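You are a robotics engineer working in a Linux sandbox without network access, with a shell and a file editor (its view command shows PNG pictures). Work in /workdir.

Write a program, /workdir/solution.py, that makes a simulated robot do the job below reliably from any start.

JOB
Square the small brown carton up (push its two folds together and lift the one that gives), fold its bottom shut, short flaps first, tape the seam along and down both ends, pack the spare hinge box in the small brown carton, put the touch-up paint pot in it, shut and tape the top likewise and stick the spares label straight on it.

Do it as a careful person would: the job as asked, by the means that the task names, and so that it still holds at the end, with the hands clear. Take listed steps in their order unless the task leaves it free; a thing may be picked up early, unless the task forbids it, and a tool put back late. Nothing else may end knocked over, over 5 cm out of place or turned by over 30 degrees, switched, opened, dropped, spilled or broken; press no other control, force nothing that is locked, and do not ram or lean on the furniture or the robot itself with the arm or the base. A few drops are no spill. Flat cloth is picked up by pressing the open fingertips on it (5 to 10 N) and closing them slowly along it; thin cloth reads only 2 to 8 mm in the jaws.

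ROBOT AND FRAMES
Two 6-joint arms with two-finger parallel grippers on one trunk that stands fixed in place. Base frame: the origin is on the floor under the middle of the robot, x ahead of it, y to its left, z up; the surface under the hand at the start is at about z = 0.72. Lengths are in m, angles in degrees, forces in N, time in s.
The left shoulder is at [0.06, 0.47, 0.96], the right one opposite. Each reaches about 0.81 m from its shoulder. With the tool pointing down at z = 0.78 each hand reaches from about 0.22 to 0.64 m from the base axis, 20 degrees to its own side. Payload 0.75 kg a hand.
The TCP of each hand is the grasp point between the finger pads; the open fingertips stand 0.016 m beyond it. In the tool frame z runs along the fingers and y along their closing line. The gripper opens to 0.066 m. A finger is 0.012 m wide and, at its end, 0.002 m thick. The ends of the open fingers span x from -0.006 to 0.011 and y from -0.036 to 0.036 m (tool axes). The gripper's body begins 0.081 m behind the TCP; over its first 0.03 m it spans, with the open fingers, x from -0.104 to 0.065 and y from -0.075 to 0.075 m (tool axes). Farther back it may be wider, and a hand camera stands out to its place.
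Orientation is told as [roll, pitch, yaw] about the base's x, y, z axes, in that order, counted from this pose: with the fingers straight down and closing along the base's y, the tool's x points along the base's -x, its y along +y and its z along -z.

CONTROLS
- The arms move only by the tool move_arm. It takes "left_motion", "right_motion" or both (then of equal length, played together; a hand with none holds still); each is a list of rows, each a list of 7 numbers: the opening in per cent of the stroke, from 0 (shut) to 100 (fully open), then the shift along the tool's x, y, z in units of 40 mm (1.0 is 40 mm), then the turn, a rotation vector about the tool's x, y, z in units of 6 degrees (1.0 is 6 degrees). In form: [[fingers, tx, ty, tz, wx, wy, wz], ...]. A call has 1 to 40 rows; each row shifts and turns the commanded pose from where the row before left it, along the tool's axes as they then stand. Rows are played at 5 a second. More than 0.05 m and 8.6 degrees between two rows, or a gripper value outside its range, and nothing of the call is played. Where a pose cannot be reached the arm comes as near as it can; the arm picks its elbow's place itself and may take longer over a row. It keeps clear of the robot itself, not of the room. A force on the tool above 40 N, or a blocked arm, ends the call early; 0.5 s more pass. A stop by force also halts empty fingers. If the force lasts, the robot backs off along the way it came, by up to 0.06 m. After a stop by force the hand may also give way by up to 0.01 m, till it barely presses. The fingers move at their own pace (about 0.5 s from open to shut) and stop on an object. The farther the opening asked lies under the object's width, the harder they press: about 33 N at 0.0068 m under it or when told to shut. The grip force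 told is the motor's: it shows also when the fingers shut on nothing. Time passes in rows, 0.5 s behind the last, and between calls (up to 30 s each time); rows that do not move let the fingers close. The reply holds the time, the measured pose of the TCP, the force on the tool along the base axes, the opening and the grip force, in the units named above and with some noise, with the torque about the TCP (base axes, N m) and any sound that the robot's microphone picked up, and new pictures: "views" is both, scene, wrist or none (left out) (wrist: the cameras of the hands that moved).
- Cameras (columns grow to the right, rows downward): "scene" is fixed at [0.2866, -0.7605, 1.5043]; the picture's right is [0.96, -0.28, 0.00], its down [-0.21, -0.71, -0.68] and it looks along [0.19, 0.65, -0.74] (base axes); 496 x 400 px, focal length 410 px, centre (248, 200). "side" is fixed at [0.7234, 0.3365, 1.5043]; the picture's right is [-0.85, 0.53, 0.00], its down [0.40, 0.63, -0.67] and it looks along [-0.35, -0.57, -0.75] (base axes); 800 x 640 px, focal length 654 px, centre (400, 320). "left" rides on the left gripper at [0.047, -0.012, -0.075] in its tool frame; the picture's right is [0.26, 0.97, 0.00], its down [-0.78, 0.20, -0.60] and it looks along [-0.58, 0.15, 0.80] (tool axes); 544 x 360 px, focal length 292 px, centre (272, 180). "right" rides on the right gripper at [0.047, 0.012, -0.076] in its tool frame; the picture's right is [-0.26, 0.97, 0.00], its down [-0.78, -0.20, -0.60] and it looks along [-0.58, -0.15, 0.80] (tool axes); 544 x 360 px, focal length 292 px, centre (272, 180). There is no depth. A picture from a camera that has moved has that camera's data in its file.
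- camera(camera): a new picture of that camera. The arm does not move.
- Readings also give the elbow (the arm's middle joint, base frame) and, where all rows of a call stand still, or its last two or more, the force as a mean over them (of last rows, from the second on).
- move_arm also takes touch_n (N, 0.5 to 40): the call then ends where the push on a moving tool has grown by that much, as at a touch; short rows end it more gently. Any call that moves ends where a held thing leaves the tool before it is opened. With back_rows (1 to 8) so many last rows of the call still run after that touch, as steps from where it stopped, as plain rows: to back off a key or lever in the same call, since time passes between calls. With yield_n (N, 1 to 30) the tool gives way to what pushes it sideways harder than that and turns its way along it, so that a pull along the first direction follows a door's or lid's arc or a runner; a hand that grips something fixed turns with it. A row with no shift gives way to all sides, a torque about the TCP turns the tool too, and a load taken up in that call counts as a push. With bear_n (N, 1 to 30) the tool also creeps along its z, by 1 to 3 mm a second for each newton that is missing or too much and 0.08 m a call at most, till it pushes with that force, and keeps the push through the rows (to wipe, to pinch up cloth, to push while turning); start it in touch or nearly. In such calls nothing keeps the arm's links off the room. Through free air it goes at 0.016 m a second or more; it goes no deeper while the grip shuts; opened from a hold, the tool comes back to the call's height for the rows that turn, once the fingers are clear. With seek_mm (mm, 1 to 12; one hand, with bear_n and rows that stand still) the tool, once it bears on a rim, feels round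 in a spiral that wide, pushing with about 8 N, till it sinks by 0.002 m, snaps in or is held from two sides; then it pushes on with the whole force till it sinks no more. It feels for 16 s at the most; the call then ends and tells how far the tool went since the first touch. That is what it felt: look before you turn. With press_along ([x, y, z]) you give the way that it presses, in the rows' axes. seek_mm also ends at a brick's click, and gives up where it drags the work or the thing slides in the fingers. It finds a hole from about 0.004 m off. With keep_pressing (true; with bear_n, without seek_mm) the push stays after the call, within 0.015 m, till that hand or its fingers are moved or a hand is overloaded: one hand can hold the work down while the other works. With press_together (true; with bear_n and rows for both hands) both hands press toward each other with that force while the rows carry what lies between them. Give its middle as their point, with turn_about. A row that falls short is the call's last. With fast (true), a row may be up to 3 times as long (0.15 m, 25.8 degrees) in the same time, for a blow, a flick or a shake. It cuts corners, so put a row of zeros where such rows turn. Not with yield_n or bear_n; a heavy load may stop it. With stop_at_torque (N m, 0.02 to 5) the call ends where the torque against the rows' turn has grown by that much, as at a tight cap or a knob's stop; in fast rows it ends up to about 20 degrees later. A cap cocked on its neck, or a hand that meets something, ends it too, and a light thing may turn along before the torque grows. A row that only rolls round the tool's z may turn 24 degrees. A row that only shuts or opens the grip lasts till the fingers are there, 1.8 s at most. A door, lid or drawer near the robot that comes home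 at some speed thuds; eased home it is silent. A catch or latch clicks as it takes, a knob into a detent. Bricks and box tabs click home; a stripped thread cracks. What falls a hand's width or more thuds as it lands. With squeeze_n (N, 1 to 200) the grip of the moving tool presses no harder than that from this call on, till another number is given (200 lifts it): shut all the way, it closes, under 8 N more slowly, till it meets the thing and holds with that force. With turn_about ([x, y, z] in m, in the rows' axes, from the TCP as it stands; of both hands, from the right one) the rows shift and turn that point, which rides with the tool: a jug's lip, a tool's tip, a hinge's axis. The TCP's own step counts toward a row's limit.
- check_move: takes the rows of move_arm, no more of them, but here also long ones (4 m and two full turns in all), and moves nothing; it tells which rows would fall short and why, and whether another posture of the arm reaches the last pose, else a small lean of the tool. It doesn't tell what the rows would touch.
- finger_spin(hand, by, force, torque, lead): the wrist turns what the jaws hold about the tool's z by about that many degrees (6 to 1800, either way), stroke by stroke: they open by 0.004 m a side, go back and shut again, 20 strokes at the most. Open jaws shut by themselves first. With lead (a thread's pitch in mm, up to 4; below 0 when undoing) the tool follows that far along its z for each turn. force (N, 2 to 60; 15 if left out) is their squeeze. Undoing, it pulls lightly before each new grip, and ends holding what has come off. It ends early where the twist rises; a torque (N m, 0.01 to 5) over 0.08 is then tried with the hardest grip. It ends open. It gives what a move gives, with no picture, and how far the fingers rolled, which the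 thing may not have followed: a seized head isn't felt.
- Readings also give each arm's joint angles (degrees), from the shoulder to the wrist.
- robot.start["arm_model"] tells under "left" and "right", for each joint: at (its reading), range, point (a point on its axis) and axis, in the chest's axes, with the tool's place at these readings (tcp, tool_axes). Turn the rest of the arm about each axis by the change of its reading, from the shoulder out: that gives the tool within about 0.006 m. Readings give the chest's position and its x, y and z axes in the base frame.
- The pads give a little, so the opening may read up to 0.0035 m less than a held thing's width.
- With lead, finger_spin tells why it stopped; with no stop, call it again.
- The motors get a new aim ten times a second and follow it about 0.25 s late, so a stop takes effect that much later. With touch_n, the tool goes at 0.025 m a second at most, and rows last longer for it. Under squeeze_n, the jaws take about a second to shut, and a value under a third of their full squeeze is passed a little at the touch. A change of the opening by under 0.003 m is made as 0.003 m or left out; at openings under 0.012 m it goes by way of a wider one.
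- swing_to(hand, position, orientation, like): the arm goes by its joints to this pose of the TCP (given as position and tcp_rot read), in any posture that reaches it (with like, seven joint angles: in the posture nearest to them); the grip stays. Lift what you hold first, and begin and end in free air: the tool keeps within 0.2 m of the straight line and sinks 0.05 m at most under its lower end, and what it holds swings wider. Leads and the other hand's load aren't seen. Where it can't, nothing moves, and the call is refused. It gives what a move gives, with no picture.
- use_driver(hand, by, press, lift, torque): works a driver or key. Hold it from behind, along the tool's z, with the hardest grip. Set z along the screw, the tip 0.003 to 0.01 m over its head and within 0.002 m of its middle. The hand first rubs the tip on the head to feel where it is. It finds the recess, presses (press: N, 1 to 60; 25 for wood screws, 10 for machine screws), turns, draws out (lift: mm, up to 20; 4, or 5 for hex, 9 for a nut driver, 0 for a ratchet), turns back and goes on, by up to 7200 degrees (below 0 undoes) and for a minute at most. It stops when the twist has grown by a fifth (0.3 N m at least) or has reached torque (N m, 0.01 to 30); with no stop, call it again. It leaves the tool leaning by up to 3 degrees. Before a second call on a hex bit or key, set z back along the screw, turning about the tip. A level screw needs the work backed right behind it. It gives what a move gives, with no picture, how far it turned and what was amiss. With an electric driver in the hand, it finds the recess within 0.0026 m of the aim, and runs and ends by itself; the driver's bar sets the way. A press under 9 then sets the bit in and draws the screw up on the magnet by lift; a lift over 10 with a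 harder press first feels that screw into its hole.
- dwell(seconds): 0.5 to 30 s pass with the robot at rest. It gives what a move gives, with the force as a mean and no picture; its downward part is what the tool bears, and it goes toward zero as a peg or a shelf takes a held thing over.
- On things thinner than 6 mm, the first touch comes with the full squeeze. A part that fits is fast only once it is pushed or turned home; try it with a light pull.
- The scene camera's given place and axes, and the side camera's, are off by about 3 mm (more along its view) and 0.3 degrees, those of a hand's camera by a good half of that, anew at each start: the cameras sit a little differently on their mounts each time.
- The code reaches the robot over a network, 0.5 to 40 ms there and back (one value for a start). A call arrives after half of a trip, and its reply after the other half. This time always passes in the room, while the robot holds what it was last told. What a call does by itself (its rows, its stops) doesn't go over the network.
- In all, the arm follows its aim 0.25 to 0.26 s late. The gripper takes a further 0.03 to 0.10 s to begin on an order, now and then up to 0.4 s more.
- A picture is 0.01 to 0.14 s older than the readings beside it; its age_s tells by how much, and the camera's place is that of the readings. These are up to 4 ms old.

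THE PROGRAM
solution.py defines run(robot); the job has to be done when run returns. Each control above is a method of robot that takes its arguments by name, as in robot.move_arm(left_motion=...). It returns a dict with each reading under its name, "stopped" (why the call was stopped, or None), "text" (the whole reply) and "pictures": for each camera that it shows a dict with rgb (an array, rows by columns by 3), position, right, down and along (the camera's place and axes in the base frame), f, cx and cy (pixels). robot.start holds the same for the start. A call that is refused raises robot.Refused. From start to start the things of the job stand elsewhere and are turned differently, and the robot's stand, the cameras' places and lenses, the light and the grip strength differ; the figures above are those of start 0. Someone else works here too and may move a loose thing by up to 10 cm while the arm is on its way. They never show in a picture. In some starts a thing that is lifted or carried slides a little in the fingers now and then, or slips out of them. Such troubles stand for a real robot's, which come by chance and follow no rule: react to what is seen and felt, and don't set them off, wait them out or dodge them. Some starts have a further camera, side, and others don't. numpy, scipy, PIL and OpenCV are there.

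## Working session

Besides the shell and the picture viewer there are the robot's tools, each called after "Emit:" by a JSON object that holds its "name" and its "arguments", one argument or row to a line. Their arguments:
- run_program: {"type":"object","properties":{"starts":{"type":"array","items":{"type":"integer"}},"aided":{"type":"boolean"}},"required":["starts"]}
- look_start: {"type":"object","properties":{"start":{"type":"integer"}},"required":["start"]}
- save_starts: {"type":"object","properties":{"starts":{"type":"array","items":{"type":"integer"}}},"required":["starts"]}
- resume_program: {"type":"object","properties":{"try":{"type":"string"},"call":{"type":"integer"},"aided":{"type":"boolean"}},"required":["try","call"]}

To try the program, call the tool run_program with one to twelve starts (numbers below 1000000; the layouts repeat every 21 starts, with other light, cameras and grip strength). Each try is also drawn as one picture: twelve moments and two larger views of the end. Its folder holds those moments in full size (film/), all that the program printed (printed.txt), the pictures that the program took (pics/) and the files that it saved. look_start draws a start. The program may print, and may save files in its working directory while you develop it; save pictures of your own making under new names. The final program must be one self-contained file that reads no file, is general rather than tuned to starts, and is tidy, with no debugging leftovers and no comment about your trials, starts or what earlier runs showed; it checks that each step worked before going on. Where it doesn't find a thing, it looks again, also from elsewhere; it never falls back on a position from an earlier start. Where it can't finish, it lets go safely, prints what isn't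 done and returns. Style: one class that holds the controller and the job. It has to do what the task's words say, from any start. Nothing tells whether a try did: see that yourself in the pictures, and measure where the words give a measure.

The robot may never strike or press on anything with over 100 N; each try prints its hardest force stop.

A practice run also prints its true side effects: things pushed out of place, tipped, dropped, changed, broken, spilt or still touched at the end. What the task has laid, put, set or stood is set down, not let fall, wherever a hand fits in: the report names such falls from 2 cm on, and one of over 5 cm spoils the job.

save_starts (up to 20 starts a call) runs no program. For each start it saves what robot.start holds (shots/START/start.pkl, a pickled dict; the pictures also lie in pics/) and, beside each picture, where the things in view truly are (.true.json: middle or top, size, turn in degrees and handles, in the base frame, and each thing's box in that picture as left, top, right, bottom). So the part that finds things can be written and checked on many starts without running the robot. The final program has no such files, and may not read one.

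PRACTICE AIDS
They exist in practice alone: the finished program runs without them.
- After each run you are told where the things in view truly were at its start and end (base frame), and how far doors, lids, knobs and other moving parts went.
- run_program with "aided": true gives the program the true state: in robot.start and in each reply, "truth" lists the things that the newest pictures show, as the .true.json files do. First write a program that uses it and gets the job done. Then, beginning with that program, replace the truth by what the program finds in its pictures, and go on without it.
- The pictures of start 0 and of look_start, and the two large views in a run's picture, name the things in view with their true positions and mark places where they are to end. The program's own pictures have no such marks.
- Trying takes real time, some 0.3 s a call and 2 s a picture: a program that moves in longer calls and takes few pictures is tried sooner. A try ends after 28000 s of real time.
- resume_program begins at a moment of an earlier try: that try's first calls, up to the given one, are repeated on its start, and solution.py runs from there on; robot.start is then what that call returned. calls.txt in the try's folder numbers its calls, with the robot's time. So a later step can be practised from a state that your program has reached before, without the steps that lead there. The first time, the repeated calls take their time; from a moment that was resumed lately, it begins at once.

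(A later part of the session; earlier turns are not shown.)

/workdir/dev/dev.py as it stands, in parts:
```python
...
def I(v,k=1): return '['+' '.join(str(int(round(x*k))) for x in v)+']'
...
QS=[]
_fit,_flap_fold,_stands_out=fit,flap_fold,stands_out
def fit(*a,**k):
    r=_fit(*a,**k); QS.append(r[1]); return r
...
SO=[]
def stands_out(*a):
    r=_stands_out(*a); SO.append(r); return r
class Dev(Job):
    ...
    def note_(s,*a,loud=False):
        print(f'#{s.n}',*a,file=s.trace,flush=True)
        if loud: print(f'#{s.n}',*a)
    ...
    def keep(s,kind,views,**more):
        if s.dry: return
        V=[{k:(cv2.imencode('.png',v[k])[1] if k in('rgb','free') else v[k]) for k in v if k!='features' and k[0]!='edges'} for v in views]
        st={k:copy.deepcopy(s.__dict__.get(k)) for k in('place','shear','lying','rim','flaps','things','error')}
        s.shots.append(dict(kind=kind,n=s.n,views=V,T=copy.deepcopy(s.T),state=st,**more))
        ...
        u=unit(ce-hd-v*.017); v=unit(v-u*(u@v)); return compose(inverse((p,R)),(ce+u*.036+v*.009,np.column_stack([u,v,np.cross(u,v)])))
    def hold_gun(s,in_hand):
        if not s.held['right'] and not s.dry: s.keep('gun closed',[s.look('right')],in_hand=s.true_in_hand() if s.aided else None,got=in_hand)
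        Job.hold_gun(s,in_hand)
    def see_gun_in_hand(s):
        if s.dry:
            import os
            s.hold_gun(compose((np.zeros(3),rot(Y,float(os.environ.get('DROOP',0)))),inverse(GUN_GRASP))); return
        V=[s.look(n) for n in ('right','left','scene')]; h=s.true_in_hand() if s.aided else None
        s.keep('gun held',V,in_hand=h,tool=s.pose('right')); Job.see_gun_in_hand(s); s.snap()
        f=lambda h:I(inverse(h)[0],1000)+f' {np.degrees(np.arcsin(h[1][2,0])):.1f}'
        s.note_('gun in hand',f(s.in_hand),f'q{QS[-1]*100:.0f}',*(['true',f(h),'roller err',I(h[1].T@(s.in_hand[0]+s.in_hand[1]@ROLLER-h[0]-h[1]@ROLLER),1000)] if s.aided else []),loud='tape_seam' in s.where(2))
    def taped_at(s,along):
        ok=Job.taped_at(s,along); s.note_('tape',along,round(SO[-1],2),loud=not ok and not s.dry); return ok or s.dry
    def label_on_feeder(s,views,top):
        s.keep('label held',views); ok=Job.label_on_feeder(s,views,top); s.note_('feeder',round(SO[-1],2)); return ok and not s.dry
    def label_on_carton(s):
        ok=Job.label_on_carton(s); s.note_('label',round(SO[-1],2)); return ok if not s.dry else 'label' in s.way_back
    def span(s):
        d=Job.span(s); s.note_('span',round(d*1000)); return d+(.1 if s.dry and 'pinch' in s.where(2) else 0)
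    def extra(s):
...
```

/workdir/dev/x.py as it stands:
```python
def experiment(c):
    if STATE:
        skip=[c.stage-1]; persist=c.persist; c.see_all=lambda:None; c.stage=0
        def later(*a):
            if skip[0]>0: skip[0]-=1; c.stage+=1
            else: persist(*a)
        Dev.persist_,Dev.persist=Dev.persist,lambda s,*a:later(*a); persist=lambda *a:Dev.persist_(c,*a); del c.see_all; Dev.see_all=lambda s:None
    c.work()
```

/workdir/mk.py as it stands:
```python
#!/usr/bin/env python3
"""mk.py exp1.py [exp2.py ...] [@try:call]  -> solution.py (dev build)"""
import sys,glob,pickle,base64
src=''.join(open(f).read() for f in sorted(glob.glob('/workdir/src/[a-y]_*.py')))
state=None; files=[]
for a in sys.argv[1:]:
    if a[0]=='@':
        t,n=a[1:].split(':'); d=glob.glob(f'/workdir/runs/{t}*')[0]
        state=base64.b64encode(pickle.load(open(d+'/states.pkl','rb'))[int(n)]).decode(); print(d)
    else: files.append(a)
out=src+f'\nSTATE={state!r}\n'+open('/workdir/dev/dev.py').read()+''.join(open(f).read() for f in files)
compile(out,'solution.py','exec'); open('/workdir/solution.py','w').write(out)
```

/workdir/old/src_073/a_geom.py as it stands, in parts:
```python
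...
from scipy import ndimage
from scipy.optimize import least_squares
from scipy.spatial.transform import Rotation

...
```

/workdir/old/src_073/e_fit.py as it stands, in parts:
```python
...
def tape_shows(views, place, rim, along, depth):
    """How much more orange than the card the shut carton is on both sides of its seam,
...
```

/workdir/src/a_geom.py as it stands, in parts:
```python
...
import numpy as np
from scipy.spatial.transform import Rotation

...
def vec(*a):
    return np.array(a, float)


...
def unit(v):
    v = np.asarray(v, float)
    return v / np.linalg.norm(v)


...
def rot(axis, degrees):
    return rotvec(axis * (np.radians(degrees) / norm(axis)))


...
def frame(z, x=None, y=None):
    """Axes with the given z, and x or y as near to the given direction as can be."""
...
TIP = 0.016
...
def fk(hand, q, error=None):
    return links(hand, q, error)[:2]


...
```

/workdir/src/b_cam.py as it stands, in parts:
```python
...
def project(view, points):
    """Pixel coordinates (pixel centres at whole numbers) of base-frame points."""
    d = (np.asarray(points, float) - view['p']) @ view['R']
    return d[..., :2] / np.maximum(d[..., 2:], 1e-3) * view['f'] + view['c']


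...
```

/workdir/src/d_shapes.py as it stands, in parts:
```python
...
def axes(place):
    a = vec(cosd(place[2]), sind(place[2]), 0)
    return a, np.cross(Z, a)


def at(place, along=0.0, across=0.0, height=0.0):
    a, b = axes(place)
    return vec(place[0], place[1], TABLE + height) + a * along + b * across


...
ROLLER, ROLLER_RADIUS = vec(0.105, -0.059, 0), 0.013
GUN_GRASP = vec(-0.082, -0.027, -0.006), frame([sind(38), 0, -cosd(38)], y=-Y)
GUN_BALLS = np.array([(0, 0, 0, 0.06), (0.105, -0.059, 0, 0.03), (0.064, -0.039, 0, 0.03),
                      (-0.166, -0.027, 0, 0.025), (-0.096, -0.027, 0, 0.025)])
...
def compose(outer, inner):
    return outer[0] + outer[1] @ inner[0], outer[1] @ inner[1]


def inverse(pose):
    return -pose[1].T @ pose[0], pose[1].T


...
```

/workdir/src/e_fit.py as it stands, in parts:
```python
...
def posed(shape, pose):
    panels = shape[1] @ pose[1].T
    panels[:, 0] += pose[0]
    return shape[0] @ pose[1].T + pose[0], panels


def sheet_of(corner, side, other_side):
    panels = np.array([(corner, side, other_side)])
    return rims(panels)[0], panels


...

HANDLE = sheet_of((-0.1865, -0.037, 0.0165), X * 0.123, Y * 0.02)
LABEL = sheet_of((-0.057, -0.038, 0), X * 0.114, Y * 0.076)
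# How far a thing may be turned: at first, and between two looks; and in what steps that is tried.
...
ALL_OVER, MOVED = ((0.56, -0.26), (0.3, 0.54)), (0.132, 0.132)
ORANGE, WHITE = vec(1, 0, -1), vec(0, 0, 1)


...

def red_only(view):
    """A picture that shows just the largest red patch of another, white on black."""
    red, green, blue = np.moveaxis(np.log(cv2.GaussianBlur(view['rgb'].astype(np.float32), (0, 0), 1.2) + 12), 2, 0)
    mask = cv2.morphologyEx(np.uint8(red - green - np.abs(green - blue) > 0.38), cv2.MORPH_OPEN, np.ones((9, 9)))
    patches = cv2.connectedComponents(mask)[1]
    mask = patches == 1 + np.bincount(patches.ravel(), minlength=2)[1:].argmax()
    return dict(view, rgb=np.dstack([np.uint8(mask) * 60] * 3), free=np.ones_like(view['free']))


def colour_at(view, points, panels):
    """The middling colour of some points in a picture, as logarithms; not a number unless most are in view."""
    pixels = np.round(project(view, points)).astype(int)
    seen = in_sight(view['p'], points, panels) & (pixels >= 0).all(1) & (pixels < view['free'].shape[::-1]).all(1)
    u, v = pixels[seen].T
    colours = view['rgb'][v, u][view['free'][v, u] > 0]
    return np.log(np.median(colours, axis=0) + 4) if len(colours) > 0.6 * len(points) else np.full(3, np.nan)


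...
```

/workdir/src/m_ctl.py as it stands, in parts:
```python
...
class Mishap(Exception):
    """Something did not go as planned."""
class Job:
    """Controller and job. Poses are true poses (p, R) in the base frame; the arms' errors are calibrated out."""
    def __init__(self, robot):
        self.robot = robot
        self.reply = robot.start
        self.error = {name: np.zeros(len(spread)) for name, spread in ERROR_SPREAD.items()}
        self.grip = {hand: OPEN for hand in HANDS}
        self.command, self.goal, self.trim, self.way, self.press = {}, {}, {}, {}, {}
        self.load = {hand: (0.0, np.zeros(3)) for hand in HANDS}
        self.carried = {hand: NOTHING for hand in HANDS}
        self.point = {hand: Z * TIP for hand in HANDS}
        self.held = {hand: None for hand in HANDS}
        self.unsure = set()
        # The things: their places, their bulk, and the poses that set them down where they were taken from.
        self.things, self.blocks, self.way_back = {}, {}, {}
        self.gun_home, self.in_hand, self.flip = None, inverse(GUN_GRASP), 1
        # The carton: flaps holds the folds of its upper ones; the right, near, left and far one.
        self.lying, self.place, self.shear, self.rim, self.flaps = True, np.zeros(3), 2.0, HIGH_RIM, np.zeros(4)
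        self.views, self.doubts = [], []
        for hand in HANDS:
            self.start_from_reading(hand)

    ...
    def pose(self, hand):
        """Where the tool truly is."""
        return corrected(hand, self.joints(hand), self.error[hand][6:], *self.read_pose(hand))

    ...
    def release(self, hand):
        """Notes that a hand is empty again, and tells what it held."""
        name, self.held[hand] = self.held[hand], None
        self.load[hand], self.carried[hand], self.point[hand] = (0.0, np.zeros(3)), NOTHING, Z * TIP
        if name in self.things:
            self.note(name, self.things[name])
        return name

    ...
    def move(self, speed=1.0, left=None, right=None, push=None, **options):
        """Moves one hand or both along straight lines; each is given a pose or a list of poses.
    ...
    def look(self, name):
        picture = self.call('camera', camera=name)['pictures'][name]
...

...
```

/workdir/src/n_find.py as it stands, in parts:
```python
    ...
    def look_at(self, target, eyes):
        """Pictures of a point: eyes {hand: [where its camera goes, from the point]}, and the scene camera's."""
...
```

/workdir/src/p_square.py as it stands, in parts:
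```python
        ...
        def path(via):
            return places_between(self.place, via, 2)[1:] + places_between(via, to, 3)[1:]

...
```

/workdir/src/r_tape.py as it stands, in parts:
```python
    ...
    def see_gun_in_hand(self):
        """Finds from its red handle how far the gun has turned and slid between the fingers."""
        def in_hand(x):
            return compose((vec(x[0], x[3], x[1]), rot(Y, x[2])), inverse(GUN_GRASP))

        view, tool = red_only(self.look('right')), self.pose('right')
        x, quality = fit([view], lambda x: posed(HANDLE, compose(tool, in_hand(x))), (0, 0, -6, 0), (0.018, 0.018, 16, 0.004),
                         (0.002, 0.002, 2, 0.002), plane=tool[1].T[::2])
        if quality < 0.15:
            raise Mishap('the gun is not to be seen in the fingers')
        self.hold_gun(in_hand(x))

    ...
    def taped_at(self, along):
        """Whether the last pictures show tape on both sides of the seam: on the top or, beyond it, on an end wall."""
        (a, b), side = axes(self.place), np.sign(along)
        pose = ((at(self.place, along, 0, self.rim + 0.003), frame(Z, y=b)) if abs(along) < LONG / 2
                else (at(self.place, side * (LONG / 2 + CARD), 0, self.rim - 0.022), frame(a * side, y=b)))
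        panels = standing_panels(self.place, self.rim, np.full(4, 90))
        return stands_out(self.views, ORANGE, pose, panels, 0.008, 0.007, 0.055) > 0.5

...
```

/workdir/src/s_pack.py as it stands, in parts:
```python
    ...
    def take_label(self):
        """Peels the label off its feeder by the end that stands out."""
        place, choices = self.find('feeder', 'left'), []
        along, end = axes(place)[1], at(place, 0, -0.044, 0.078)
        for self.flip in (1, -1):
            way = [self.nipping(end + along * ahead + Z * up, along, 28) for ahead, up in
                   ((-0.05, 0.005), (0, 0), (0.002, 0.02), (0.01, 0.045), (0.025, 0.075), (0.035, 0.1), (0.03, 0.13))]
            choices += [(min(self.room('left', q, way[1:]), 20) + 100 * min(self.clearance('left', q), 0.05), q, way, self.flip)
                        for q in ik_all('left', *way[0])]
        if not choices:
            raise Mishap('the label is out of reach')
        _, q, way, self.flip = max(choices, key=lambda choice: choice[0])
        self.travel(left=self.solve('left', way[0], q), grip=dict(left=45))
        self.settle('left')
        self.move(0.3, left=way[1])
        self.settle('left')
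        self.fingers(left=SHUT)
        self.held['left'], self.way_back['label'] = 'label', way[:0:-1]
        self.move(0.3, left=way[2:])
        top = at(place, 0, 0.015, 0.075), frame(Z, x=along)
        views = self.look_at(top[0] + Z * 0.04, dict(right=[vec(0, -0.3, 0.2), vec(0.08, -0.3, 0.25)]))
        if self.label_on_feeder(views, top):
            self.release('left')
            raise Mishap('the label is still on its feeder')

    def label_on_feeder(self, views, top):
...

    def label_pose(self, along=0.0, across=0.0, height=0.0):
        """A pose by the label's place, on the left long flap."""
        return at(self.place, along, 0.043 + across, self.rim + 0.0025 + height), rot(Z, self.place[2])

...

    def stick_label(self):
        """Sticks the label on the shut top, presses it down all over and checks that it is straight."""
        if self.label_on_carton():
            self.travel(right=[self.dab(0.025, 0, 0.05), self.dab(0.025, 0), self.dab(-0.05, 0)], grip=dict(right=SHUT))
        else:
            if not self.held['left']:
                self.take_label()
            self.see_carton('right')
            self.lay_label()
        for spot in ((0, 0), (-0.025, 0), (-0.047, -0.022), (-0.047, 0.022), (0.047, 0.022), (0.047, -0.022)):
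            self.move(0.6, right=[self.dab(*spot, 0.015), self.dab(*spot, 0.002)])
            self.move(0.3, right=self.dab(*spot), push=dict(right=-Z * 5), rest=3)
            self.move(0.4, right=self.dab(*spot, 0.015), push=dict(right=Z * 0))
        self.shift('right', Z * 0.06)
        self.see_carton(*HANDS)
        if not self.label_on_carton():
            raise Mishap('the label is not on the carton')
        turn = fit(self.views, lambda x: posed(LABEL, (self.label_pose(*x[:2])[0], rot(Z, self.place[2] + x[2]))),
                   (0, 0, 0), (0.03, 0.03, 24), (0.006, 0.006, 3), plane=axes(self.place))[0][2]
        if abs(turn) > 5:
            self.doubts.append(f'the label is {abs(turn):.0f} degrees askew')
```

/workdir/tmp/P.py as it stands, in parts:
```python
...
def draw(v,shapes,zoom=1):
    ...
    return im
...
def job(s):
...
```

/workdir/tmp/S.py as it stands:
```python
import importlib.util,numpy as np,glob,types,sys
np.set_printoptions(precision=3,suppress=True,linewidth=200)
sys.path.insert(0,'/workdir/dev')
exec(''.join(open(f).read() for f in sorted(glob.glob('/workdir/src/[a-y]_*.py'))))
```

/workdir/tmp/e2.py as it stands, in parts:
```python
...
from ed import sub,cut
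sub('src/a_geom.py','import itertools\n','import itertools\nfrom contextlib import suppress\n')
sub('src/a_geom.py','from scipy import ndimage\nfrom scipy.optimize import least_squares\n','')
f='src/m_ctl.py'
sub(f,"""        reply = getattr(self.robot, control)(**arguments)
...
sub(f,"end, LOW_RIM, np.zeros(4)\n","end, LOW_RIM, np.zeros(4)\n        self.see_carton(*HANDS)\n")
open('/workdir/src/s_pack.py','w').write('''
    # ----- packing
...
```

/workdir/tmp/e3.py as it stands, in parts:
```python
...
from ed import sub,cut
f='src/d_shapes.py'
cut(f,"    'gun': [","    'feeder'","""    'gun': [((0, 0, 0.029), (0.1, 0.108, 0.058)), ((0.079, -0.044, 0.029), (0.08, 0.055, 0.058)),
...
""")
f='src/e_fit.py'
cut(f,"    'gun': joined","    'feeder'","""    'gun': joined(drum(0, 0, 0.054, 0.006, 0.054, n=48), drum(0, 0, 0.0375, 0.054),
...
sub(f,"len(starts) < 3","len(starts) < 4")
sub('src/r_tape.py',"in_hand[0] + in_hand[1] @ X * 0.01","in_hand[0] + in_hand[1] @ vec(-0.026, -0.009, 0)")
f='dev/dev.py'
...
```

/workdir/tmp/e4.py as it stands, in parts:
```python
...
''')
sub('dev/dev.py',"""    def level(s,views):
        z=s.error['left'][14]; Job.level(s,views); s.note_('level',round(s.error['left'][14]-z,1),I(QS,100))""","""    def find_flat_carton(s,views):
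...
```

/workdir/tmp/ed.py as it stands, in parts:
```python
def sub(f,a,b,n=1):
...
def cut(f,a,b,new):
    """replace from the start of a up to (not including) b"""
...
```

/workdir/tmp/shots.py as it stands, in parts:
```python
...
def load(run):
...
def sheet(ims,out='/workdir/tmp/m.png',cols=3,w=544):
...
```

```bash
cd /workdir && cat > tmp/t14.py <<'E'
exec(open('/workdir/tmp/P.py').read())
ims=[]
for run in sys.argv[1:]:
    S=load(run); print(run)
    for i,s in enumerate(S):
        j=job(s); V=s['views']
        if s['kind'] in('label held','feeder') and len(V)>1:
            p=j.things['feeder']; V2=[v for v in V if v['name']!='left' or s['kind']=='feeder']
            x,q=fit(V2,lambda x:posed(LABEL,(at(x,height=.075),rot(Z,x[2]+90))),p,(.006,.006,3),(.003,.003,3)); out=[s['kind'],round(q,2)]
            if s['kind']=='label held':
                tp,R=fk('left',V[-1]['q'],j.error['left'][6:]); tip=tp+R[:,2]*TIP; along=axes(p)[1]
                def sh(x):
                    Rl=rot(Z,p[2]+90)@rot(Y,x[2]); return posed(LABEL,(tip+along*x[0]+Z*x[1]+Rl@X*.044,Rl))
                x,q=fit(V2,sh,(0,0,40),(.012,.012,36),(.006,.006,4),plane=(along,Z)); out+=['hanging',x,round(q,2)]
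                ims+=[draw(v,[sh(x)]) for v in V2[:1]]
            print(' ',*out)
        if s['kind']=='gun held' and i>20 and S[i-1]['kind']=='gun held':
            red, green, blue = np.moveaxis(np.log(cv2.GaussianBlur(V[0]['rgb'].astype(np.float32), (0, 0), 1.2) + 4), 2, 0)
            ims+=[np.dstack([np.uint8(np.clip((red-green-2*np.abs(green-blue))*200,0,255))]*3),np.dstack([np.uint8(np.clip((green-blue)*200+50,0,255))]*3)]
sheet(ims,cols=3,w=400)
E
python3 tmp/t14.py 073_start7 073_start11 073_start0 072_start10
```

```text
073_start7
  feeder 0.46
  label held 0.04 hanging [-0.001  0.    39.167] 0.3
073_start11
  feeder 0.48
  label held -0.0 hanging [ 0.004  0.007 42.167] 0.25
073_start0
  feeder 0.34
  label held 0.01 hanging [-0.001  0.005 39.   ] 0.27
072_start10
  feeder 0.47
  label held 0.05 hanging [-0.002  0.    38.5  ] 0.24
```

View /workdir/tmp/m.png

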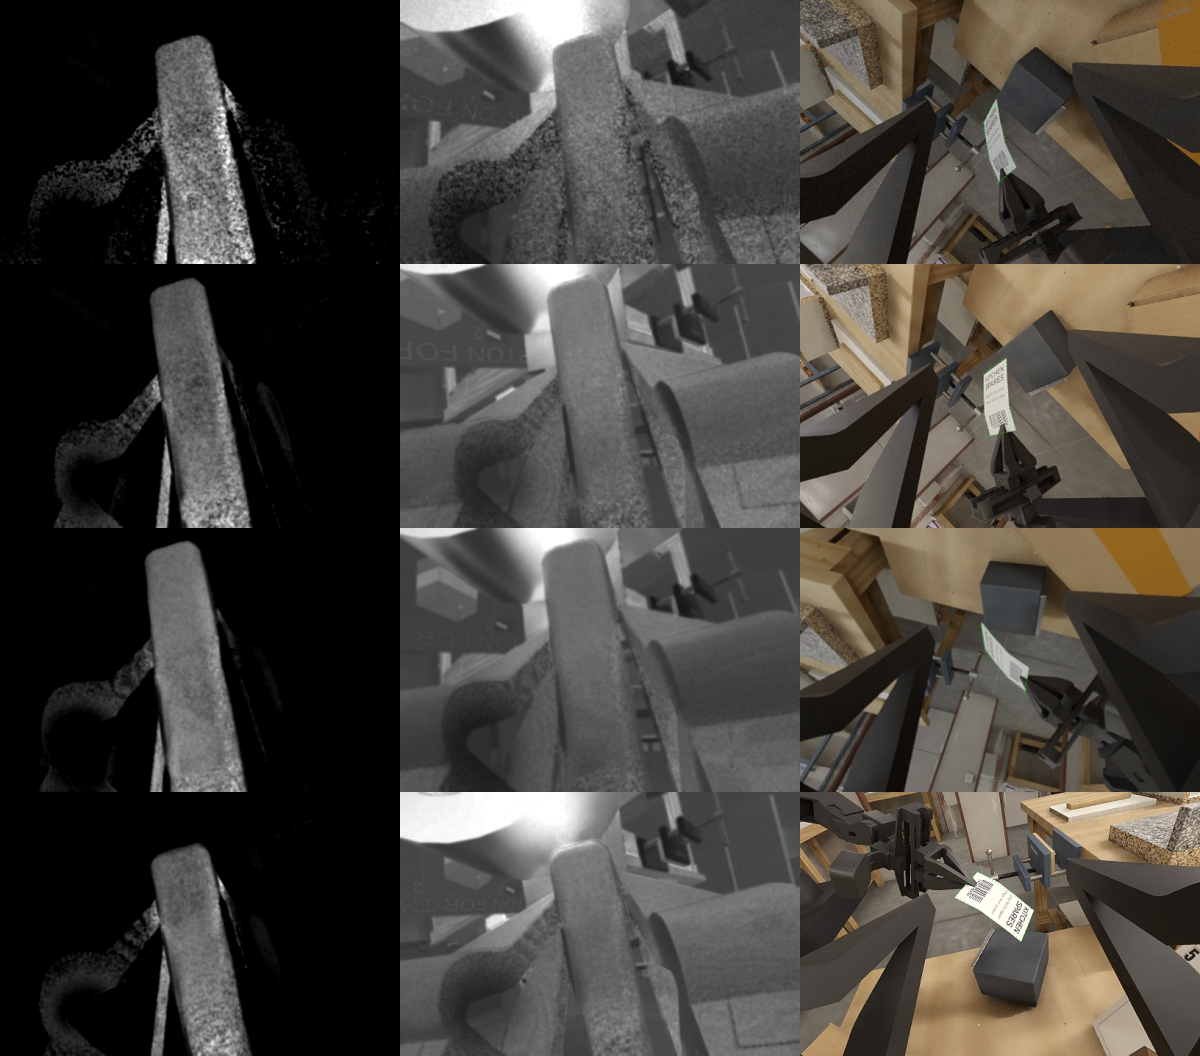

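```bash
cd /workdir && cat > tmp/e5.py <<'E'
import sys; sys.path.insert(0,'/workdir/tmp')
from ed import sub,cut
sub('src/a_geom.py','from scipy.spatial','from scipy.optimize import least_squares\nfrom scipy.spatial')
f='src/e_fit.py'
cut(f,'def red_only','def colour_at','''def red_outline(view):
    """The pixels round the largest red patch of a picture, but for those on the picture's border."""
    red, green, blue = np.moveaxis(np.log(cv2.GaussianBlur(view['rgb'].astype(np.float32), (0, 0), 1.2) + 12), 2, 0)
    mask = cv2.morphologyEx(np.uint8(red - green - np.abs(green - blue) > 0.38), cv2.MORPH_OPEN, np.ones((15, 15)))
    outlines = cv2.findContours(mask, cv2.RETR_EXTERNAL, cv2.CHAIN_APPROX_NONE)[0]
    outline = max(outlines, key=cv2.contourArea, default=np.zeros((0, 1, 2)))[:, 0]
    return outline[(outline[:, 1] > 0) & (outline[:, 1] < len(mask) - 1)]


''')
sub(f,"HANDLE = sheet_of((-0.1865, -0.037, 0.0165), X * 0.123, Y * 0.02)\n","")
sub('src/d_shapes.py',"GUN_BALLS =","HANDLE = np.array([(-0.12, -0.037, 0.0165), (-0.0645, -0.037, 0.0165), (-0.0645, -0.017, 0.0165), (-0.12, -0.017, 0.0165)])\nGUN_BALLS =")
sub(f,"ORANGE, WHITE = vec(1, 0, -1), vec(0, 0, 1)\n","")
cut(f,'def stands_out',None,'''def tape_shows(views, pose, panels):
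    """How much more orange a face of the carton is on both sides of the seam than farther from it.
    The pose lies on the seam, with its y across it and its z out of the face."""
    patch = np.array([(x, y, 0) for x in (-0.004, 0, 0.004) for y in (-0.002, 0, 0.002)])
    gains = [0.0]
    for view in views:
        if pose[1][:, 2] @ unit(view['p'] - pose[0]) > 0.2:
            orange = np.array([colour_at(view, pose[0] + (patch + Y * y) @ pose[1].T, panels) @ (1, 0, -1)
                               for y in (-0.007, 0.007, -0.055, 0.055)])
            gains.append(orange[:2].min() - np.fmin(*orange[2:]))
    return np.nanmax(gains)
''')
f='src/r_tape.py'
sub(f,"stands_out(self.views, ORANGE, pose, panels, 0.008, 0.007, 0.055) > 0.5","tape_shows(self.views, pose, panels) > 0.5")
cut(f,"        view, tool = red_only","    def hold_gun",'''        def misses(x):
            p, R = compose(tool, in_hand(x))
            corners = project(view, p + HANDLE @ R.T)
            outward = [unit((b - a)[::-1] * (-1, 1)) for a, b in zip(corners, corners[1:])]
            return np.concatenate([np.max([(outline - a) @ n for a, n in zip(corners, outward)], axis=0), x / spread])

        view, tool, spread = self.look('right'), self.pose('right'), vec(0.01, 0.01, 10, 0.002)
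        outline, x = red_outline(view), vec(0, 0, -6, 0)
        for scale in (20, 4, 1.5):
            x = least_squares(misses, x, x_scale=spread, loss='cauchy', f_scale=scale).x
        if np.sum(np.abs(misses(x)) < 3) < 200:
            raise Mishap('the gun is not to be seen in the fingers')
        self.hold_gun(in_hand(x))

''')
f='src/s_pack.py'
cut(f,"        top = at(place, 0, 0.015","    def label_pose",'''        views = self.look_at(end + along * 0.07 + Z * 0.08, dict(right=[vec(0, -0.3, 0.2), vec(0.08, -0.3, 0.25)]))
        if self.label_in(views, (at(place, height=0.075), frame(Z, x=along)))[1] > 0.2:
            self.release('left')
            raise Mishap('the label is still on its feeder')

    @staticmethod
    def label_in(views, pose):
        """How far from a pose the label is turned in some pictures, and how well it shows."""
        x, quality = fit(views, lambda x: posed(LABEL, compose(pose, (vec(*x[:2], 0), rot(Z, x[2])))),
                         (0, 0, 0), (0.018, 0.018, 15), (0.006, 0.006, 3), plane=pose[1].T[:2])
        return x[2], quality

''')
cut(f,"    def label_on_carton","    def stick_label","")
sub(f,"        if self.label_on_carton():\n","        if self.label_laid:\n")
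sub(f,"        self.release('left')\n        self.move(0.3, left=arc)","        self.release('left')\n        self.label_laid = True\n        self.move(0.3, left=arc)")
cut(f,"        if not self.label_on_carton():",None,"""        turn, quality = self.label_in(self.views, self.label_pose(height=0.001))
        if quality < 0.18:
            self.doubts.append('the label does not show on the carton')
        elif abs(turn) > 5:
            self.doubts.append(f'the label is {abs(turn):.0f} degrees askew')
""")
sub('src/m_ctl.py',"self.gun_home, self.in_hand, self.flip = None, inverse(GUN_GRASP), 1","self.gun_home, self.in_hand, self.flip, self.label_laid = None, inverse(GUN_GRASP), 1, False")
f='dev/dev.py'
sub(f,"_stands_out=fit,flap_fold,stands_out","_tape_shows=fit,flap_fold,tape_shows")
sub(f,"def stands_out(*a):\n    r=_stands_out(*a)","def tape_shows(*a):\n    r=_tape_shows(*a)")
cut(f,"    def label_on_feeder","    def span","""    def label_in(s,views,pose):
        if s.dry: return 0,.19
        if not s.label_laid: s.keep('label held',views)
        r=Job.label_in(views,pose); s.note_('label',round(r[0],1),round(r[1],2),s.extra() if s.label_laid else '',loud=s.label_laid); return r
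""")
sub(f,"f'q{QS[-1]*100:.0f}',*(['true'","*(['true'")
E
python3 tmp/e5.py; cat > tmp/t13.py <<'E'
exec(open('/workdir/tmp/P.py').read())
for run in sys.argv[1:]:
    S=load(run); out=[run]
    for i,s in enumerate(S):
        j=job(s); V=s['views']; j.load={}; j.point={}; j.carried={}; j.doubts=[]
        if s['kind'] in('gun held','gun closed'):
            j.look=lambda n:V[0]; j.pose=lambda h:fk('right',V[0]['q'],j.error['right'][6:]); j.see_gun_in_hand(); h=s['in_hand']
            if run<'074': h=compose(h,(vec(.036,.009,0),np.eye(3)))
            out+=['|',round(np.degrees(np.arcsin(j.in_hand[1][2,0])),1),round(np.degrees(np.arcsin(h[1][2,0])),1),I(inverse(j.in_hand)[0]-GUN_GRASP[0],1000),I(h[1].T@(j.in_hand[0]+j.in_hand[1]@ROLLER-h[0]-h[1]@ROLLER),1000)]
    print(*out)
E
python3 tmp/t13.py 073_start7 073_start11 073_start0 072_start10
```

```text
073_start7 | 49.5 50.1 [-4 1 0] [3 -4 -1] | 49.2 51.4 [-7 1 2] [6 -1 9] | 51.1 50.8 [-3 1 0] [4 -4 -4] | 51.3 52.3 [-6 1 1] [6 -2 4]
073_start11 | 40.6 41.6 [-11 0 3] [9 2 9] | 35.8 41.3 [-14 1 9] [7 2 10] | 45.4 44.8 [-12 0 -1] [8 6 4] | 44.1 44.4 [-15 1 3] [7 3 -8]
073_start0 | 48.3 47.7 [-9 0 -7] [2 1 1] | 46.4 46.9 [-12 1 -4] [0 1 -1] | 50.2 49.3 [-9 0 -4] [1 1 -1] | 49.0 48.8 [-13 1 -1] [2 1 -4]
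072_start10 | 40.0 41.0 [-4 -1 1] [4 1 2] | 36.0 40.7 [-6 0 8] [5 -1 12] | 37.1 39.3 [-3 -1 0] [5 -2 6] | 34.9 39.0 [-5 0 7] [6 0 11]
```

```bash
cd /workdir && ./mk.py dev/x.py && ./dry.py 7 | grep -v swing_to | tail -5
```

```text
The carton is packed, taped and labelled.
```

Emit:
{"name": "run_program", "arguments": {
  "starts": [0,5,1],
  "aided": true
}}

```text
start 0: the program ran to its end; ended at 1163 s after 694 calls; force stops 0; side effects: none; picture: runs/075_start0/film.png
truly, at the start (base frame, m): small brown carton middle [0.407, -0.115, 0.722], turned -96.0 degrees; spare hinge box middle [0.418, -0.448, 0.741], turned 14.0 degrees; small brown carton inside top [0.363, -0.11, 0.808], turned -96.0 degrees; touch-up paint pot middle [0.558, -0.436, 0.748], turned -112.0 degrees; spares label middle [0.467, 0.099, 0.795], turned -81.0 degrees; small brown carton left bottom flap middle [0.322, -0.07, 0.729], turned to 0.0 degrees (shut 90.0, open 0.0); small brown carton front bottom flap middle [0.314, -0.105, 0.722], turned to 0.0 degrees (shut 90.0, open 0.0); small brown carton left wall middle [0.411, -0.08, 0.729], turned to 2.0 degrees (shut 90.0, open 0.0); small brown carton back wall middle [0.389, -0.284, 0.732], turned to 178.0 degrees (shut 90.0, open 0.0); small brown carton right wall middle [0.385, -0.319, 0.725], turned to 2.0 degrees (shut 90.0, open 0.0); small brown carton back bottom flap middle [0.296, -0.274, 0.732], turned to 0.0 degrees (shut 90.0, open 0.0); small brown carton right bottom flap middle [0.296, -0.309, 0.725], turned to -0.0 degrees (shut 90.0, open 0.0); label feeder middle [0.493, 0.104, 0.757], turned -81.0 degrees; small brown carton back top flap middle [0.482, -0.294, 0.732],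 turned to 0.0 degrees (shut 90.0, open 0.0); small brown carton left top flap middle [0.5, -0.089, 0.729], turned to 0.0 degrees (shut 90.0, open 0.0); small brown carton front top flap middle [0.501, -0.125, 0.722], turned to 0.0 degrees (shut 90.0, open 0.0)
truly, at the end (base frame, m): small brown carton middle [0.308, -0.155, 0.856], turned -25.0 degrees; spare hinge box middle [0.418, -0.448, 0.741], turned 14.0 degrees; small brown carton inside top [0.344, -0.076, 0.901], turned -25.0 degrees; touch-up paint pot middle [0.558, -0.436, 0.748], turned -112.0 degrees; spares label middle [0.467, 0.099, 0.795], turned -81.0 degrees; small brown carton front bottom flap middle [0.326, -0.115, 0.907], turned to 90.3 degrees (shut 90.0, open 0.0); small brown carton right bottom flap middle [0.42, -0.109, 0.896], turned to 99.7 degrees (shut 90.0, open 0.0); small brown carton right wall middle [0.458, -0.127, 0.856], turned to 87.9 degrees (shut 90.0, open 0.0)
truly, parts that move: small brown carton left bottom flap turns from 90 (shut) to 0 (open) degrees: 0 at the start, 0 to 170.9 on the way, 103.4 at the end; small brown carton front bottom flap turns from 90 (shut) to 0 (open) degrees: 0 at the start, -2.7 to 90.7 on the way, 90.3 at the end; small brown carton left wall turns from 90 (shut) to 0 (open) degrees: 2 at the start, 2 to 135 on the way, 87.9 at the end; small brown carton back wall turns from 90 (shut) to 0 (open) degrees: 178 at the start, 45 to 178 on the way, 92.1 at the end; small brown carton right wall turns from 90 (shut) to 0 (open) degrees: 2 at the start, 2 to 135 on the way, 87.9 at the end; small brown carton back bottom flap turns from 90 (shut) to 0 (open) degrees: 0 at the start, -1.6 to 90.6 on the way, 90.5 at the end; small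 brown carton right bottom flap turns from 90 (shut) to 0 (open) degrees: -0 at the start, -0.1 to 170.7 on the way, 99.7 at the end; small brown carton back top flap turns from 90 (shut) to 0 (open) degrees: 0 at the start, -2.7 to 4.1 on the way, 0.7 at the end
5 thing find:1155 gun q6 None MOVED
Taking the gun again: the gun is not to be seen.
#383 thing find:1153 gun q5 None MOVED
#396 thing find:1155 gun q7 None MOVED
Taking the gun again: the gun is not to be seen.
Going on after a mishap: the gun cannot be taken.
#399 RECOVER ['shut_and_tape:1792', 'take_gun:1681'] C[306 -152 856] -25 t90 w88
#409 thing recover:1996 gun q6 None MOVED
#416 thing find:1153 gun q2 None MOVED
#429 thing find:1155 gun q6 None MOVED
Taking the gun again: the gun is not to be seen.
#437 thing find:1153 gun q4 None MOVED
#450 thing find:1155 gun q6 None MOVED
Taking the gun again: the gun is not to be seen.
#458 thing find:1153 gun q3 None MOVED
#471 thing find:1155 gun q6 None MOVED
Taking the gun again: the gun is not to be seen.
#479 thing find:1153 gun q5 None MOVED
#492 thing find:1155 gun q7 None MOVED
Taking the gun again: the gun is not to be seen.
Going on after a mishap: the gun cannot be taken.
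#495 RECOVER ['shut_and_tape:1792', 'take_gun:1681'] C[306 -153 856] -25 t90 w88
#505 thing recover:1996 gun q6 None MOVED
#512 thing find:1153 gun q11 None MOVED
#525 thing find:1155 gun q6 None MOVED
Taking the gun again: the gun is not to be seen.
#533 thing find:1153 gun q2 None MOVED
#546 thing find:1155 gun q5 None MOVED
Taking the gun again: the gun is not to be seen.
#554 thing find:1153 gun q3 None MOVED
#567 thing find:1155 gun q6 None MOVED
Taking the gun again: the gun is not to be seen.
#575 thing find:1153 gun q5 None MOVED
#588 thing find:1155 gun q6 None MOVED
Taking the gun again: the gun is not to be seen.
Going on after a mishap: the gun cannot be taken.
#591 RECOVER ['shut_and_tape:1792', 'take_gun:1681'] C[306 -156 856] -24 t90 w88
#601 thing recover:1996 gun q6 None MOVED
#608 thing find:1153 gun q3 None MOVED
#621 thing find:1155 gun q6 None MOVED
Taking the gun again: the gun is not to be seen.
#629 thing find:1153 gun q5 None MOVED
#642 thing find:1155 gun q6 None MOVED
Taking the gun again: the gun is not to be seen.
#650 thing find:1153 gun q11 None MOVED
#663 thing find:1155 gun q6 None MOVED
Taking the gun again: the gun is not to be seen.
#671 thing find:1153 gun q5 None MOVED
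#684 thing find:1155 gun q6 None MOVED
Taking the gun again: the gun is not to be seen.
Giving up: the gun cannot be taken.
Not done: shutting and taping its bottom.
Not done: turning it over.
Not done: packing the hinge box.
Not done: packing the paint pot.
Not done: shutting and taping its top.
Not done: sticking the label on.

start 5: the program ran to its end; ended at 1408 s after 772 calls; force stops 0; side effects: spares label is still touched; picture: runs/075_start5/film.png
truly, at the start (base frame, m): small brown carton middle [0.46, -0.055, 0.722], turned -90.0 degrees; spare hinge box middle [0.439, -0.411, 0.741], turned 108.0 degrees; small brown carton inside top [0.415, -0.055, 0.808], turned -90.0 degrees; touch-up paint pot middle [0.59, -0.41, 0.748], turned -90.0 degrees; spares label middle [0.544, 0.16, 0.795], turned -90.0 degrees; small brown carton left bottom flap middle [0.37, -0.02, 0.729], turned to 0.0 degrees (shut 90.0, open 0.0); small brown carton front bottom flap middle [0.366, -0.055, 0.722], turned to 0.0 degrees (shut 90.0, open 0.0); small brown carton left wall middle [0.46, -0.02, 0.729], turned to 2.0 degrees (shut 90.0, open 0.0); small brown carton back bottom flap middle [0.366, -0.225, 0.732], turned to 0.0 degrees (shut 90.0, open 0.0); small brown carton right bottom flap middle [0.37, -0.26, 0.725], turned to -0.0 degrees (shut 90.0, open 0.0); small brown carton back wall middle [0.46, -0.225, 0.732], turned to 178.0 degrees (shut 90.0, open 0.0); label feeder middle [0.57, 0.16, 0.757], turned -90.0 degrees; small brown carton left top flap middle [0.55, -0.02, 0.729], turned to 0.0 degrees (shut 90.0, open 0.0); small brown carton front top flap middle [0.554, -0.055, 0.722], turned to 0.0 degrees (shut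 90.0, open 0.0); small brown carton back top flap middle [0.554, -0.225, 0.732], turned to 0.0 degrees (shut 90.0, open 0.0); red tape gun middle [0.471, -0.537, 0.749], turned 0.0 degrees
truly, at the end (base frame, m): small brown carton middle [0.346, -0.163, 0.772], turned 147.0 degrees; spare hinge box middle [0.372, -0.122, 0.744], turned 57.0 degrees; small brown carton inside top [0.394, -0.091, 0.728], turned 147.0 degrees; touch-up paint pot middle [0.412, -0.049, 0.751], turned -122.0 degrees; spares label middle [0.406, 0.409, 1.147], turned 71.0 degrees; small brown carton front top flap middle [0.37, -0.127, 0.823], turned to 90.4 degrees (shut 90.0, open 0.0); small brown carton left top flap middle [0.457, -0.134, 0.812], turned to 99.6 degrees (shut 90.0, open 0.0)
truly, parts that move: small brown carton left bottom flap turns from 90 (shut) to 0 (open) degrees: 0 at the start, 0 to 168.9 on the way, 97.7 at the end; small brown carton front bottom flap turns from 90 (shut) to 0 (open) degrees: 0 at the start, -1.3 to 90.6 on the way, 90 at the end; small brown carton left wall turns from 90 (shut) to 0 (open) degrees: 2 at the start, 2 to 135 on the way, 87.7 at the end; small brown carton back bottom flap turns from 90 (shut) to 0 (open) degrees: 0 at the start, -0.3 to 90.6 on the way, 90 at the end; small brown carton right bottom flap turns from 90 (shut) to 0 (open) degrees: -0 at the start, -0.1 to 169.7 on the way, 95.8 at the end; small brown carton back wall turns from 90 (shut) to 0 (open) degrees: 178 at the start, 45 to 178 on the way, 92.3 at the end; small brown carton left top flap turns from 90 (shut) to 0 (open) degrees: 0 at the start, -0.6 to 169.3 on the way, 99.6 at the end; small brown carton front top flap turns from 90 (shut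) to 0 (open) degrees: 0 at the start, -1 to 90.5 on the way, 90.4 at the end
#25 all [2 0 0] box[4 2 0] feeder[3 1 0] gun[3 4 0] leaflet[4 4 0] pot[3 2 0]
#201 gun in hand [-93 -26 -2] 32.1 true [-84 -24 -10] 38.5 roller err [7 1 14]
#244 tape 0.24 0.0
#270 gun in hand [-93 -26 -3] 39.7 true [-85 -24 -11] 45.6 roller err [6 2 12]
#311 tape 0.24 0.01
#513 gun in hand [-88 -26 -1] 33.8 true [-80 -25 -9] 39.7 roller err [7 -1 12]
#557 tape -0.1 0.02
#557 tape -0.05 0.01
#557 tape 0 0.02
#557 tape 0.05 0.01
#557 tape 0.1 0.03
Going on after a mishap: no tape is on the seam.
#557 RECOVER ['shut_and_tape:1798'] C[344 -161 772] 146 t90 w88
#566 tape -0.08 0.0
#566 tape 0 0.0
#566 tape 0.08 0.0
#597 gun in hand [-91 -26 -6] 41.9 true [-84 -25 -13] 45.6 roller err [6 1 6]
Going on after a mishap: the label is still on its feeder.
#659 RECOVER ['stick_label:1961', 'take_label:1916'] C[346 -163 772] 147 t90 w88
#674 thing find:1153 feeder q15 None MOVED
#685 thing find:1155 feeder q17 err[71 212 149] MOVED
Going on after a mishap: the label is still on its feeder.
#698 RECOVER ['stick_label:1961', 'take_label:1916'] C[346 -163 772] 147 t90 w88
#713 thing find:1153 feeder q14 None MOVED
#724 thing find:1155 feeder q16 err[102 175 -20] MOVED
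Going on after a mishap: the label is out of reach.
#724 RECOVER ['stick_label:1961', 'take_label:1904'] C[346 -163 772] 147 t90 w88
#738 thing find:1153 feeder q17 err[-17 -106 -67] MOVED
Going on after a mishap: the label is out of reach.
#738 RECOVER ['stick_label:1961', 'take_label:1904'] C[346 -163 772] 147 t90 w88
#752 thing find:1153 feeder q18 err[-19 -107 -67] MOVED
Going on after a mishap: the label is out of reach.
#752 RECOVER ['stick_label:1961', 'take_label:1904'] C[346 -163 772] 147 t90 w88
#766 thing find:1153 feeder q18 err[-18 -108 -68] MOVED
Giving up: the label is out of reach.
Not done: sticking the label on.
In doubt: the tape on the bottom does not show all along.

start 1: the program ran to its end; ended at 1064 s after 575 calls; force stops 0; side effects: none; picture: runs/075_start1/film.png
truly, at the start (base frame, m): spare hinge box middle [0.399, -0.408, 0.741], turned -171.0 degrees; small brown carton inside top [0.358, 0.013, 0.808], turned -100.0 degrees; touch-up paint pot middle [0.533, -0.387, 0.748], turned -106.0 degrees; spares label middle [0.528, 0.165, 0.795], turned -92.0 degrees; small brown carton right top flap middle [0.453, -0.213, 0.725], turned to -0.0 degrees (shut 90.0, open 0.0); small brown carton back top flap middle [0.464, -0.179, 0.732], turned to 0.0 degrees (shut 90.0, open 0.0); small brown carton back wall middle [0.371, -0.162, 0.732], turned to 178.0 degrees (shut 90.0, open 0.0); small brown carton left bottom flap middle [0.32, 0.056, 0.729], turned to 0.0 degrees (shut 90.0, open 0.0); small brown carton left wall middle [0.408, 0.04, 0.729], turned to 2.0 degrees (shut 90.0, open 0.0); small brown carton front bottom flap middle [0.31, 0.022, 0.722], turned to 0.0 degrees (shut 90.0, open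 0.0); small brown carton left top flap middle [0.497, 0.024, 0.729], turned to 0.0 degrees (shut 90.0, open 0.0); small brown carton back bottom flap middle [0.279, -0.145, 0.732], turned to 0.0 degrees (shut 90.0, open 0.0); small brown carton front top flap middle [0.494, -0.012, 0.722], turned to 0.0 degrees (shut 90.0, open 0.0); carton leaflet middle [0.689, -0.128, 0.853], turned -88.0 degrees; label feeder middle [0.554, 0.165, 0.757], turned -92.0 degrees; red tape gun middle [0.428, -0.551, 0.749], turned 9.0 degrees
truly, at the end (base frame, m): small brown carton middle [0.335, -0.163, 0.772], turned 148.0 degrees; spare hinge box middle [0.359, -0.119, 0.744], turned 58.0 degrees; small brown carton inside top [0.381, -0.089, 0.728], turned 148.0 degrees; touch-up paint pot middle [0.407, -0.048, 0.751], turned -137.0 degrees; spares label middle [0.399, -0.051, 0.825], turned -121.0 degrees; small brown carton front top flap middle [0.358, -0.126, 0.823], turned to 90.3 degrees (shut 90.0, open 0.0); red tape gun middle [0.416, -0.548, 0.749], turned 8.0 degrees; small brown carton left top flap middle [0.445, -0.13, 0.813], turned to 97.7 degrees (shut 90.0, open 0.0)
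truly, parts that move: small brown carton right top flap turns from 90 (shut) to 0 (open) degrees: -0 at the start, -0 to 166.4 on the way, 99.7 at the end; small brown carton back top flap turns from 90 (shut) to 0 (open) degrees: 0 at the start, -1.1 to 90.5 on the way, 90.5 at the end; small brown carton back wall turns from 90 (shut) to 0 (open) degrees: 178 at the start, 45 to 178 on the way, 92.2 at the end; small brown carton left bottom flap turns from 90 (shut) to 0 (open) degrees: 0 at the start, 0 to 170.7 on the way, 99.8 at the end; small brown carton left wall turns from 90 (shut) to 0 (open) degrees: 2 at the start, 2 to 135 on the way, 87.8 at the end; small brown carton front bottom flap turns from 90 (shut) to 0 (open) degrees: 0 at the start, -4 to 90.6 on the way, 90 at the end; small brown carton left top flap turns from 90 (shut) to 0 (open) degrees: 0 at the start, 0 to 167.5 on the way, 97.7 at the end; small brown carton back bottom flap turns from 90 (shut) to 0 (open) degrees: 0 at the start, -2.7 to 90.5 on the way, 90 at the end
#25 all [0 1 0] box[2 0 0] feeder[2 2 0] gun[2 3 -1] leaflet[3 2 0] pot[1 3 0]
#210 gun in hand [-92 -26 -3] 36.9 true [-84 -25 -9] 42.0 roller err [7 0 12]
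#303 thing still_there:1163 box q12 None 
Going on after a mishap: the box has been moved.
#303 RECOVER ['pack:1874', 'pick_up:1852'] C[340 -173 772] 176 t90 w88
#323 thing still_there:1163 box q12 None 
Going on after a mishap: the box has been moved.
#323 RECOVER ['pack:1874', 'pick_up:1852'] C[340 -173 772] 176 t90 w88
#472 gun in hand [-91 -25 -4] 36.0 true [-84 -25 -9] 40.0 roller err [6 -1 8]
#569 label 1.6 0.34 [378 -87 -32][90 100 90 98] label[-1 42 0] inhand[-181 78 232] y-121.0 t0
The carton is packed, taped and labelled.
```

```bash
cd /workdir && grep -n "STEP\|STOP\|thing\|gun in\|RECOV" runs/075_start0/trace.txt | head -24 | cut -c1-200; grep "grasp_gun" runs/075_start0/trace.txt | head -12 | cut -c1-200; python3 - <<'E'
exec(open('/workdir/tmp/P.py').read())
S=load('075_start0')
g=[s for s in S if s['kind']=='gun']
for s in g[:5]: t=s['T']['red tape gun']; print(s['n'],t['centre'],t['yaw'],t['tilt'],len(s['views']))
sheet([v['rgb'] for v in g[2]['views'][:3]],cols=3,w=500)
E
```

```text
27:#25 thing see_all:1113 box q35 err[2 2 0] 
28:#25 thing see_all:1113 feeder q28 err[3 1 -1] 
29:#25 thing see_all:1113 gun q37 err[3 1 -1] 
30:#25 thing see_all:1113 leaflet q33 err[4 2 0] 
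31:#25 thing see_all:1113 pot q34 err[2 1 0] 
33:#25 STEP square_up t=27
55:#38 thing square_up:1377 gun q30 err[3 1 -4] 
56:#38 thing square_up:1377 pot q25 err[2 1 0] 
57:#38 thing square_up:1377 box q30 err[2 2 0] 
120:#67 thing square_up:1377 gun q30 err[3 1 -4] 
121:#67 thing square_up:1377 pot q25 err[2 1 0] 
122:#67 thing square_up:1377 box q24 err[2 2 -2] 
173:#93 thing square_up:1377 gun q31 err[3 1 -3] 
174:#93 thing square_up:1377 pot q26 err[2 1 0] 
176:#93 STEP stand_up t=182
198:#104 thing stand_up:1471 gun q34 err[3 1 -4] 
199:#104 thing stand_up:1471 pot q26 err[2 1 0] 
200:#104 thing stand_up:1471 box q25 err[2 1 -2] 
255:#124 thing stand_up:1476 gun q24 err[3 1 0] 
257:#124 STEP shut_and_tape t=250
288:#139 thing shut_flaps:1618 gun q27 err[3 1 -1] 
312:#151 STOP fold_short_flaps:1555 stopped in row 8 (right hand): the held thing left the tool; the commanded pose is now the
325:#161 thing shut_flaps:1624 gun q28 err[3 1 -1] 
326:#161 thing shut_flaps:1624 pot q29 err[2 -1 0] 
#199 grasp_gun:1656 C[305 -156 856] -26 t90 w88  R[-2 1 0][5 -2 -4] [345 -78 -26][90 104 91 100]
#201 grasp_gun:1661 C[305 -156 856] -26 t90 w88  R[1 0 -1][-5 1 5] [345 -78 -26][90 104 91 100]
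#202 grasp_gun:1663 C[305 -156 856] -26 t90 w88  R[1 0 -1][-2 1 3] [345 -78 -26][90 104 91 100]
#203 RECOVER ['shut_and_tape:1792', 'take_gun:1674', 'grasp_gun:1667', 'move:898', 'by_lines:839'] C[305 -156 856] -26 t90 w88
#255 grasp_gun:1656 C[305 -156 856] -25 t90 w88  R[-2 -1 -1][4 -4 -5] [344 -78 -25][90 104 90 100]
#257 grasp_gun:1661 C[305 -156 856] -25 t90 w88  R[0 -1 -2][-4 1 4] [344 -78 -25][90 104 90 100]
#258 grasp_gun:1662 C[305 -156 856] -25 t90 w88  R[1 1 -1][2 -1 -7] [344 -78 -25][90 104 90 100]
#259 grasp_gun:1662 C[305 -156 856] -25 t90 w88  R[1 0 3][4 -1 -8] [344 -78 -25][90 104 90 100]
#260 grasp_gun:1662 C[305 -156 856] -25 t90 w88  R[0 -1 2][0 0 2] [344 -78 -25][90 104 90 100]
#261 grasp_gun:1663 C[305 -156 856] -25 t90 w88  R[0 -1 2][3 0 4] [344 -78 -25][90 104 90 100]
#263 grasp_gun:1667 C[305 -156 856] -25 t90 w88  R[-1 -2 4][-8 2 -4] [344 -78 -25][90 104 90 100] roller[389 -455 -147] GAM50
198 [0.461, -0.593, 0.749] -10.0 0 3
200 [0.461, -0.593, 0.749] -10.0 0 1
254 [0.462, -0.59, 0.749] -10.0 0 3
256 [0.462, -0.59, 0.749] -10.0 0 1
320 [0.394, -0.642, 0.747] 19.0 176 3
```

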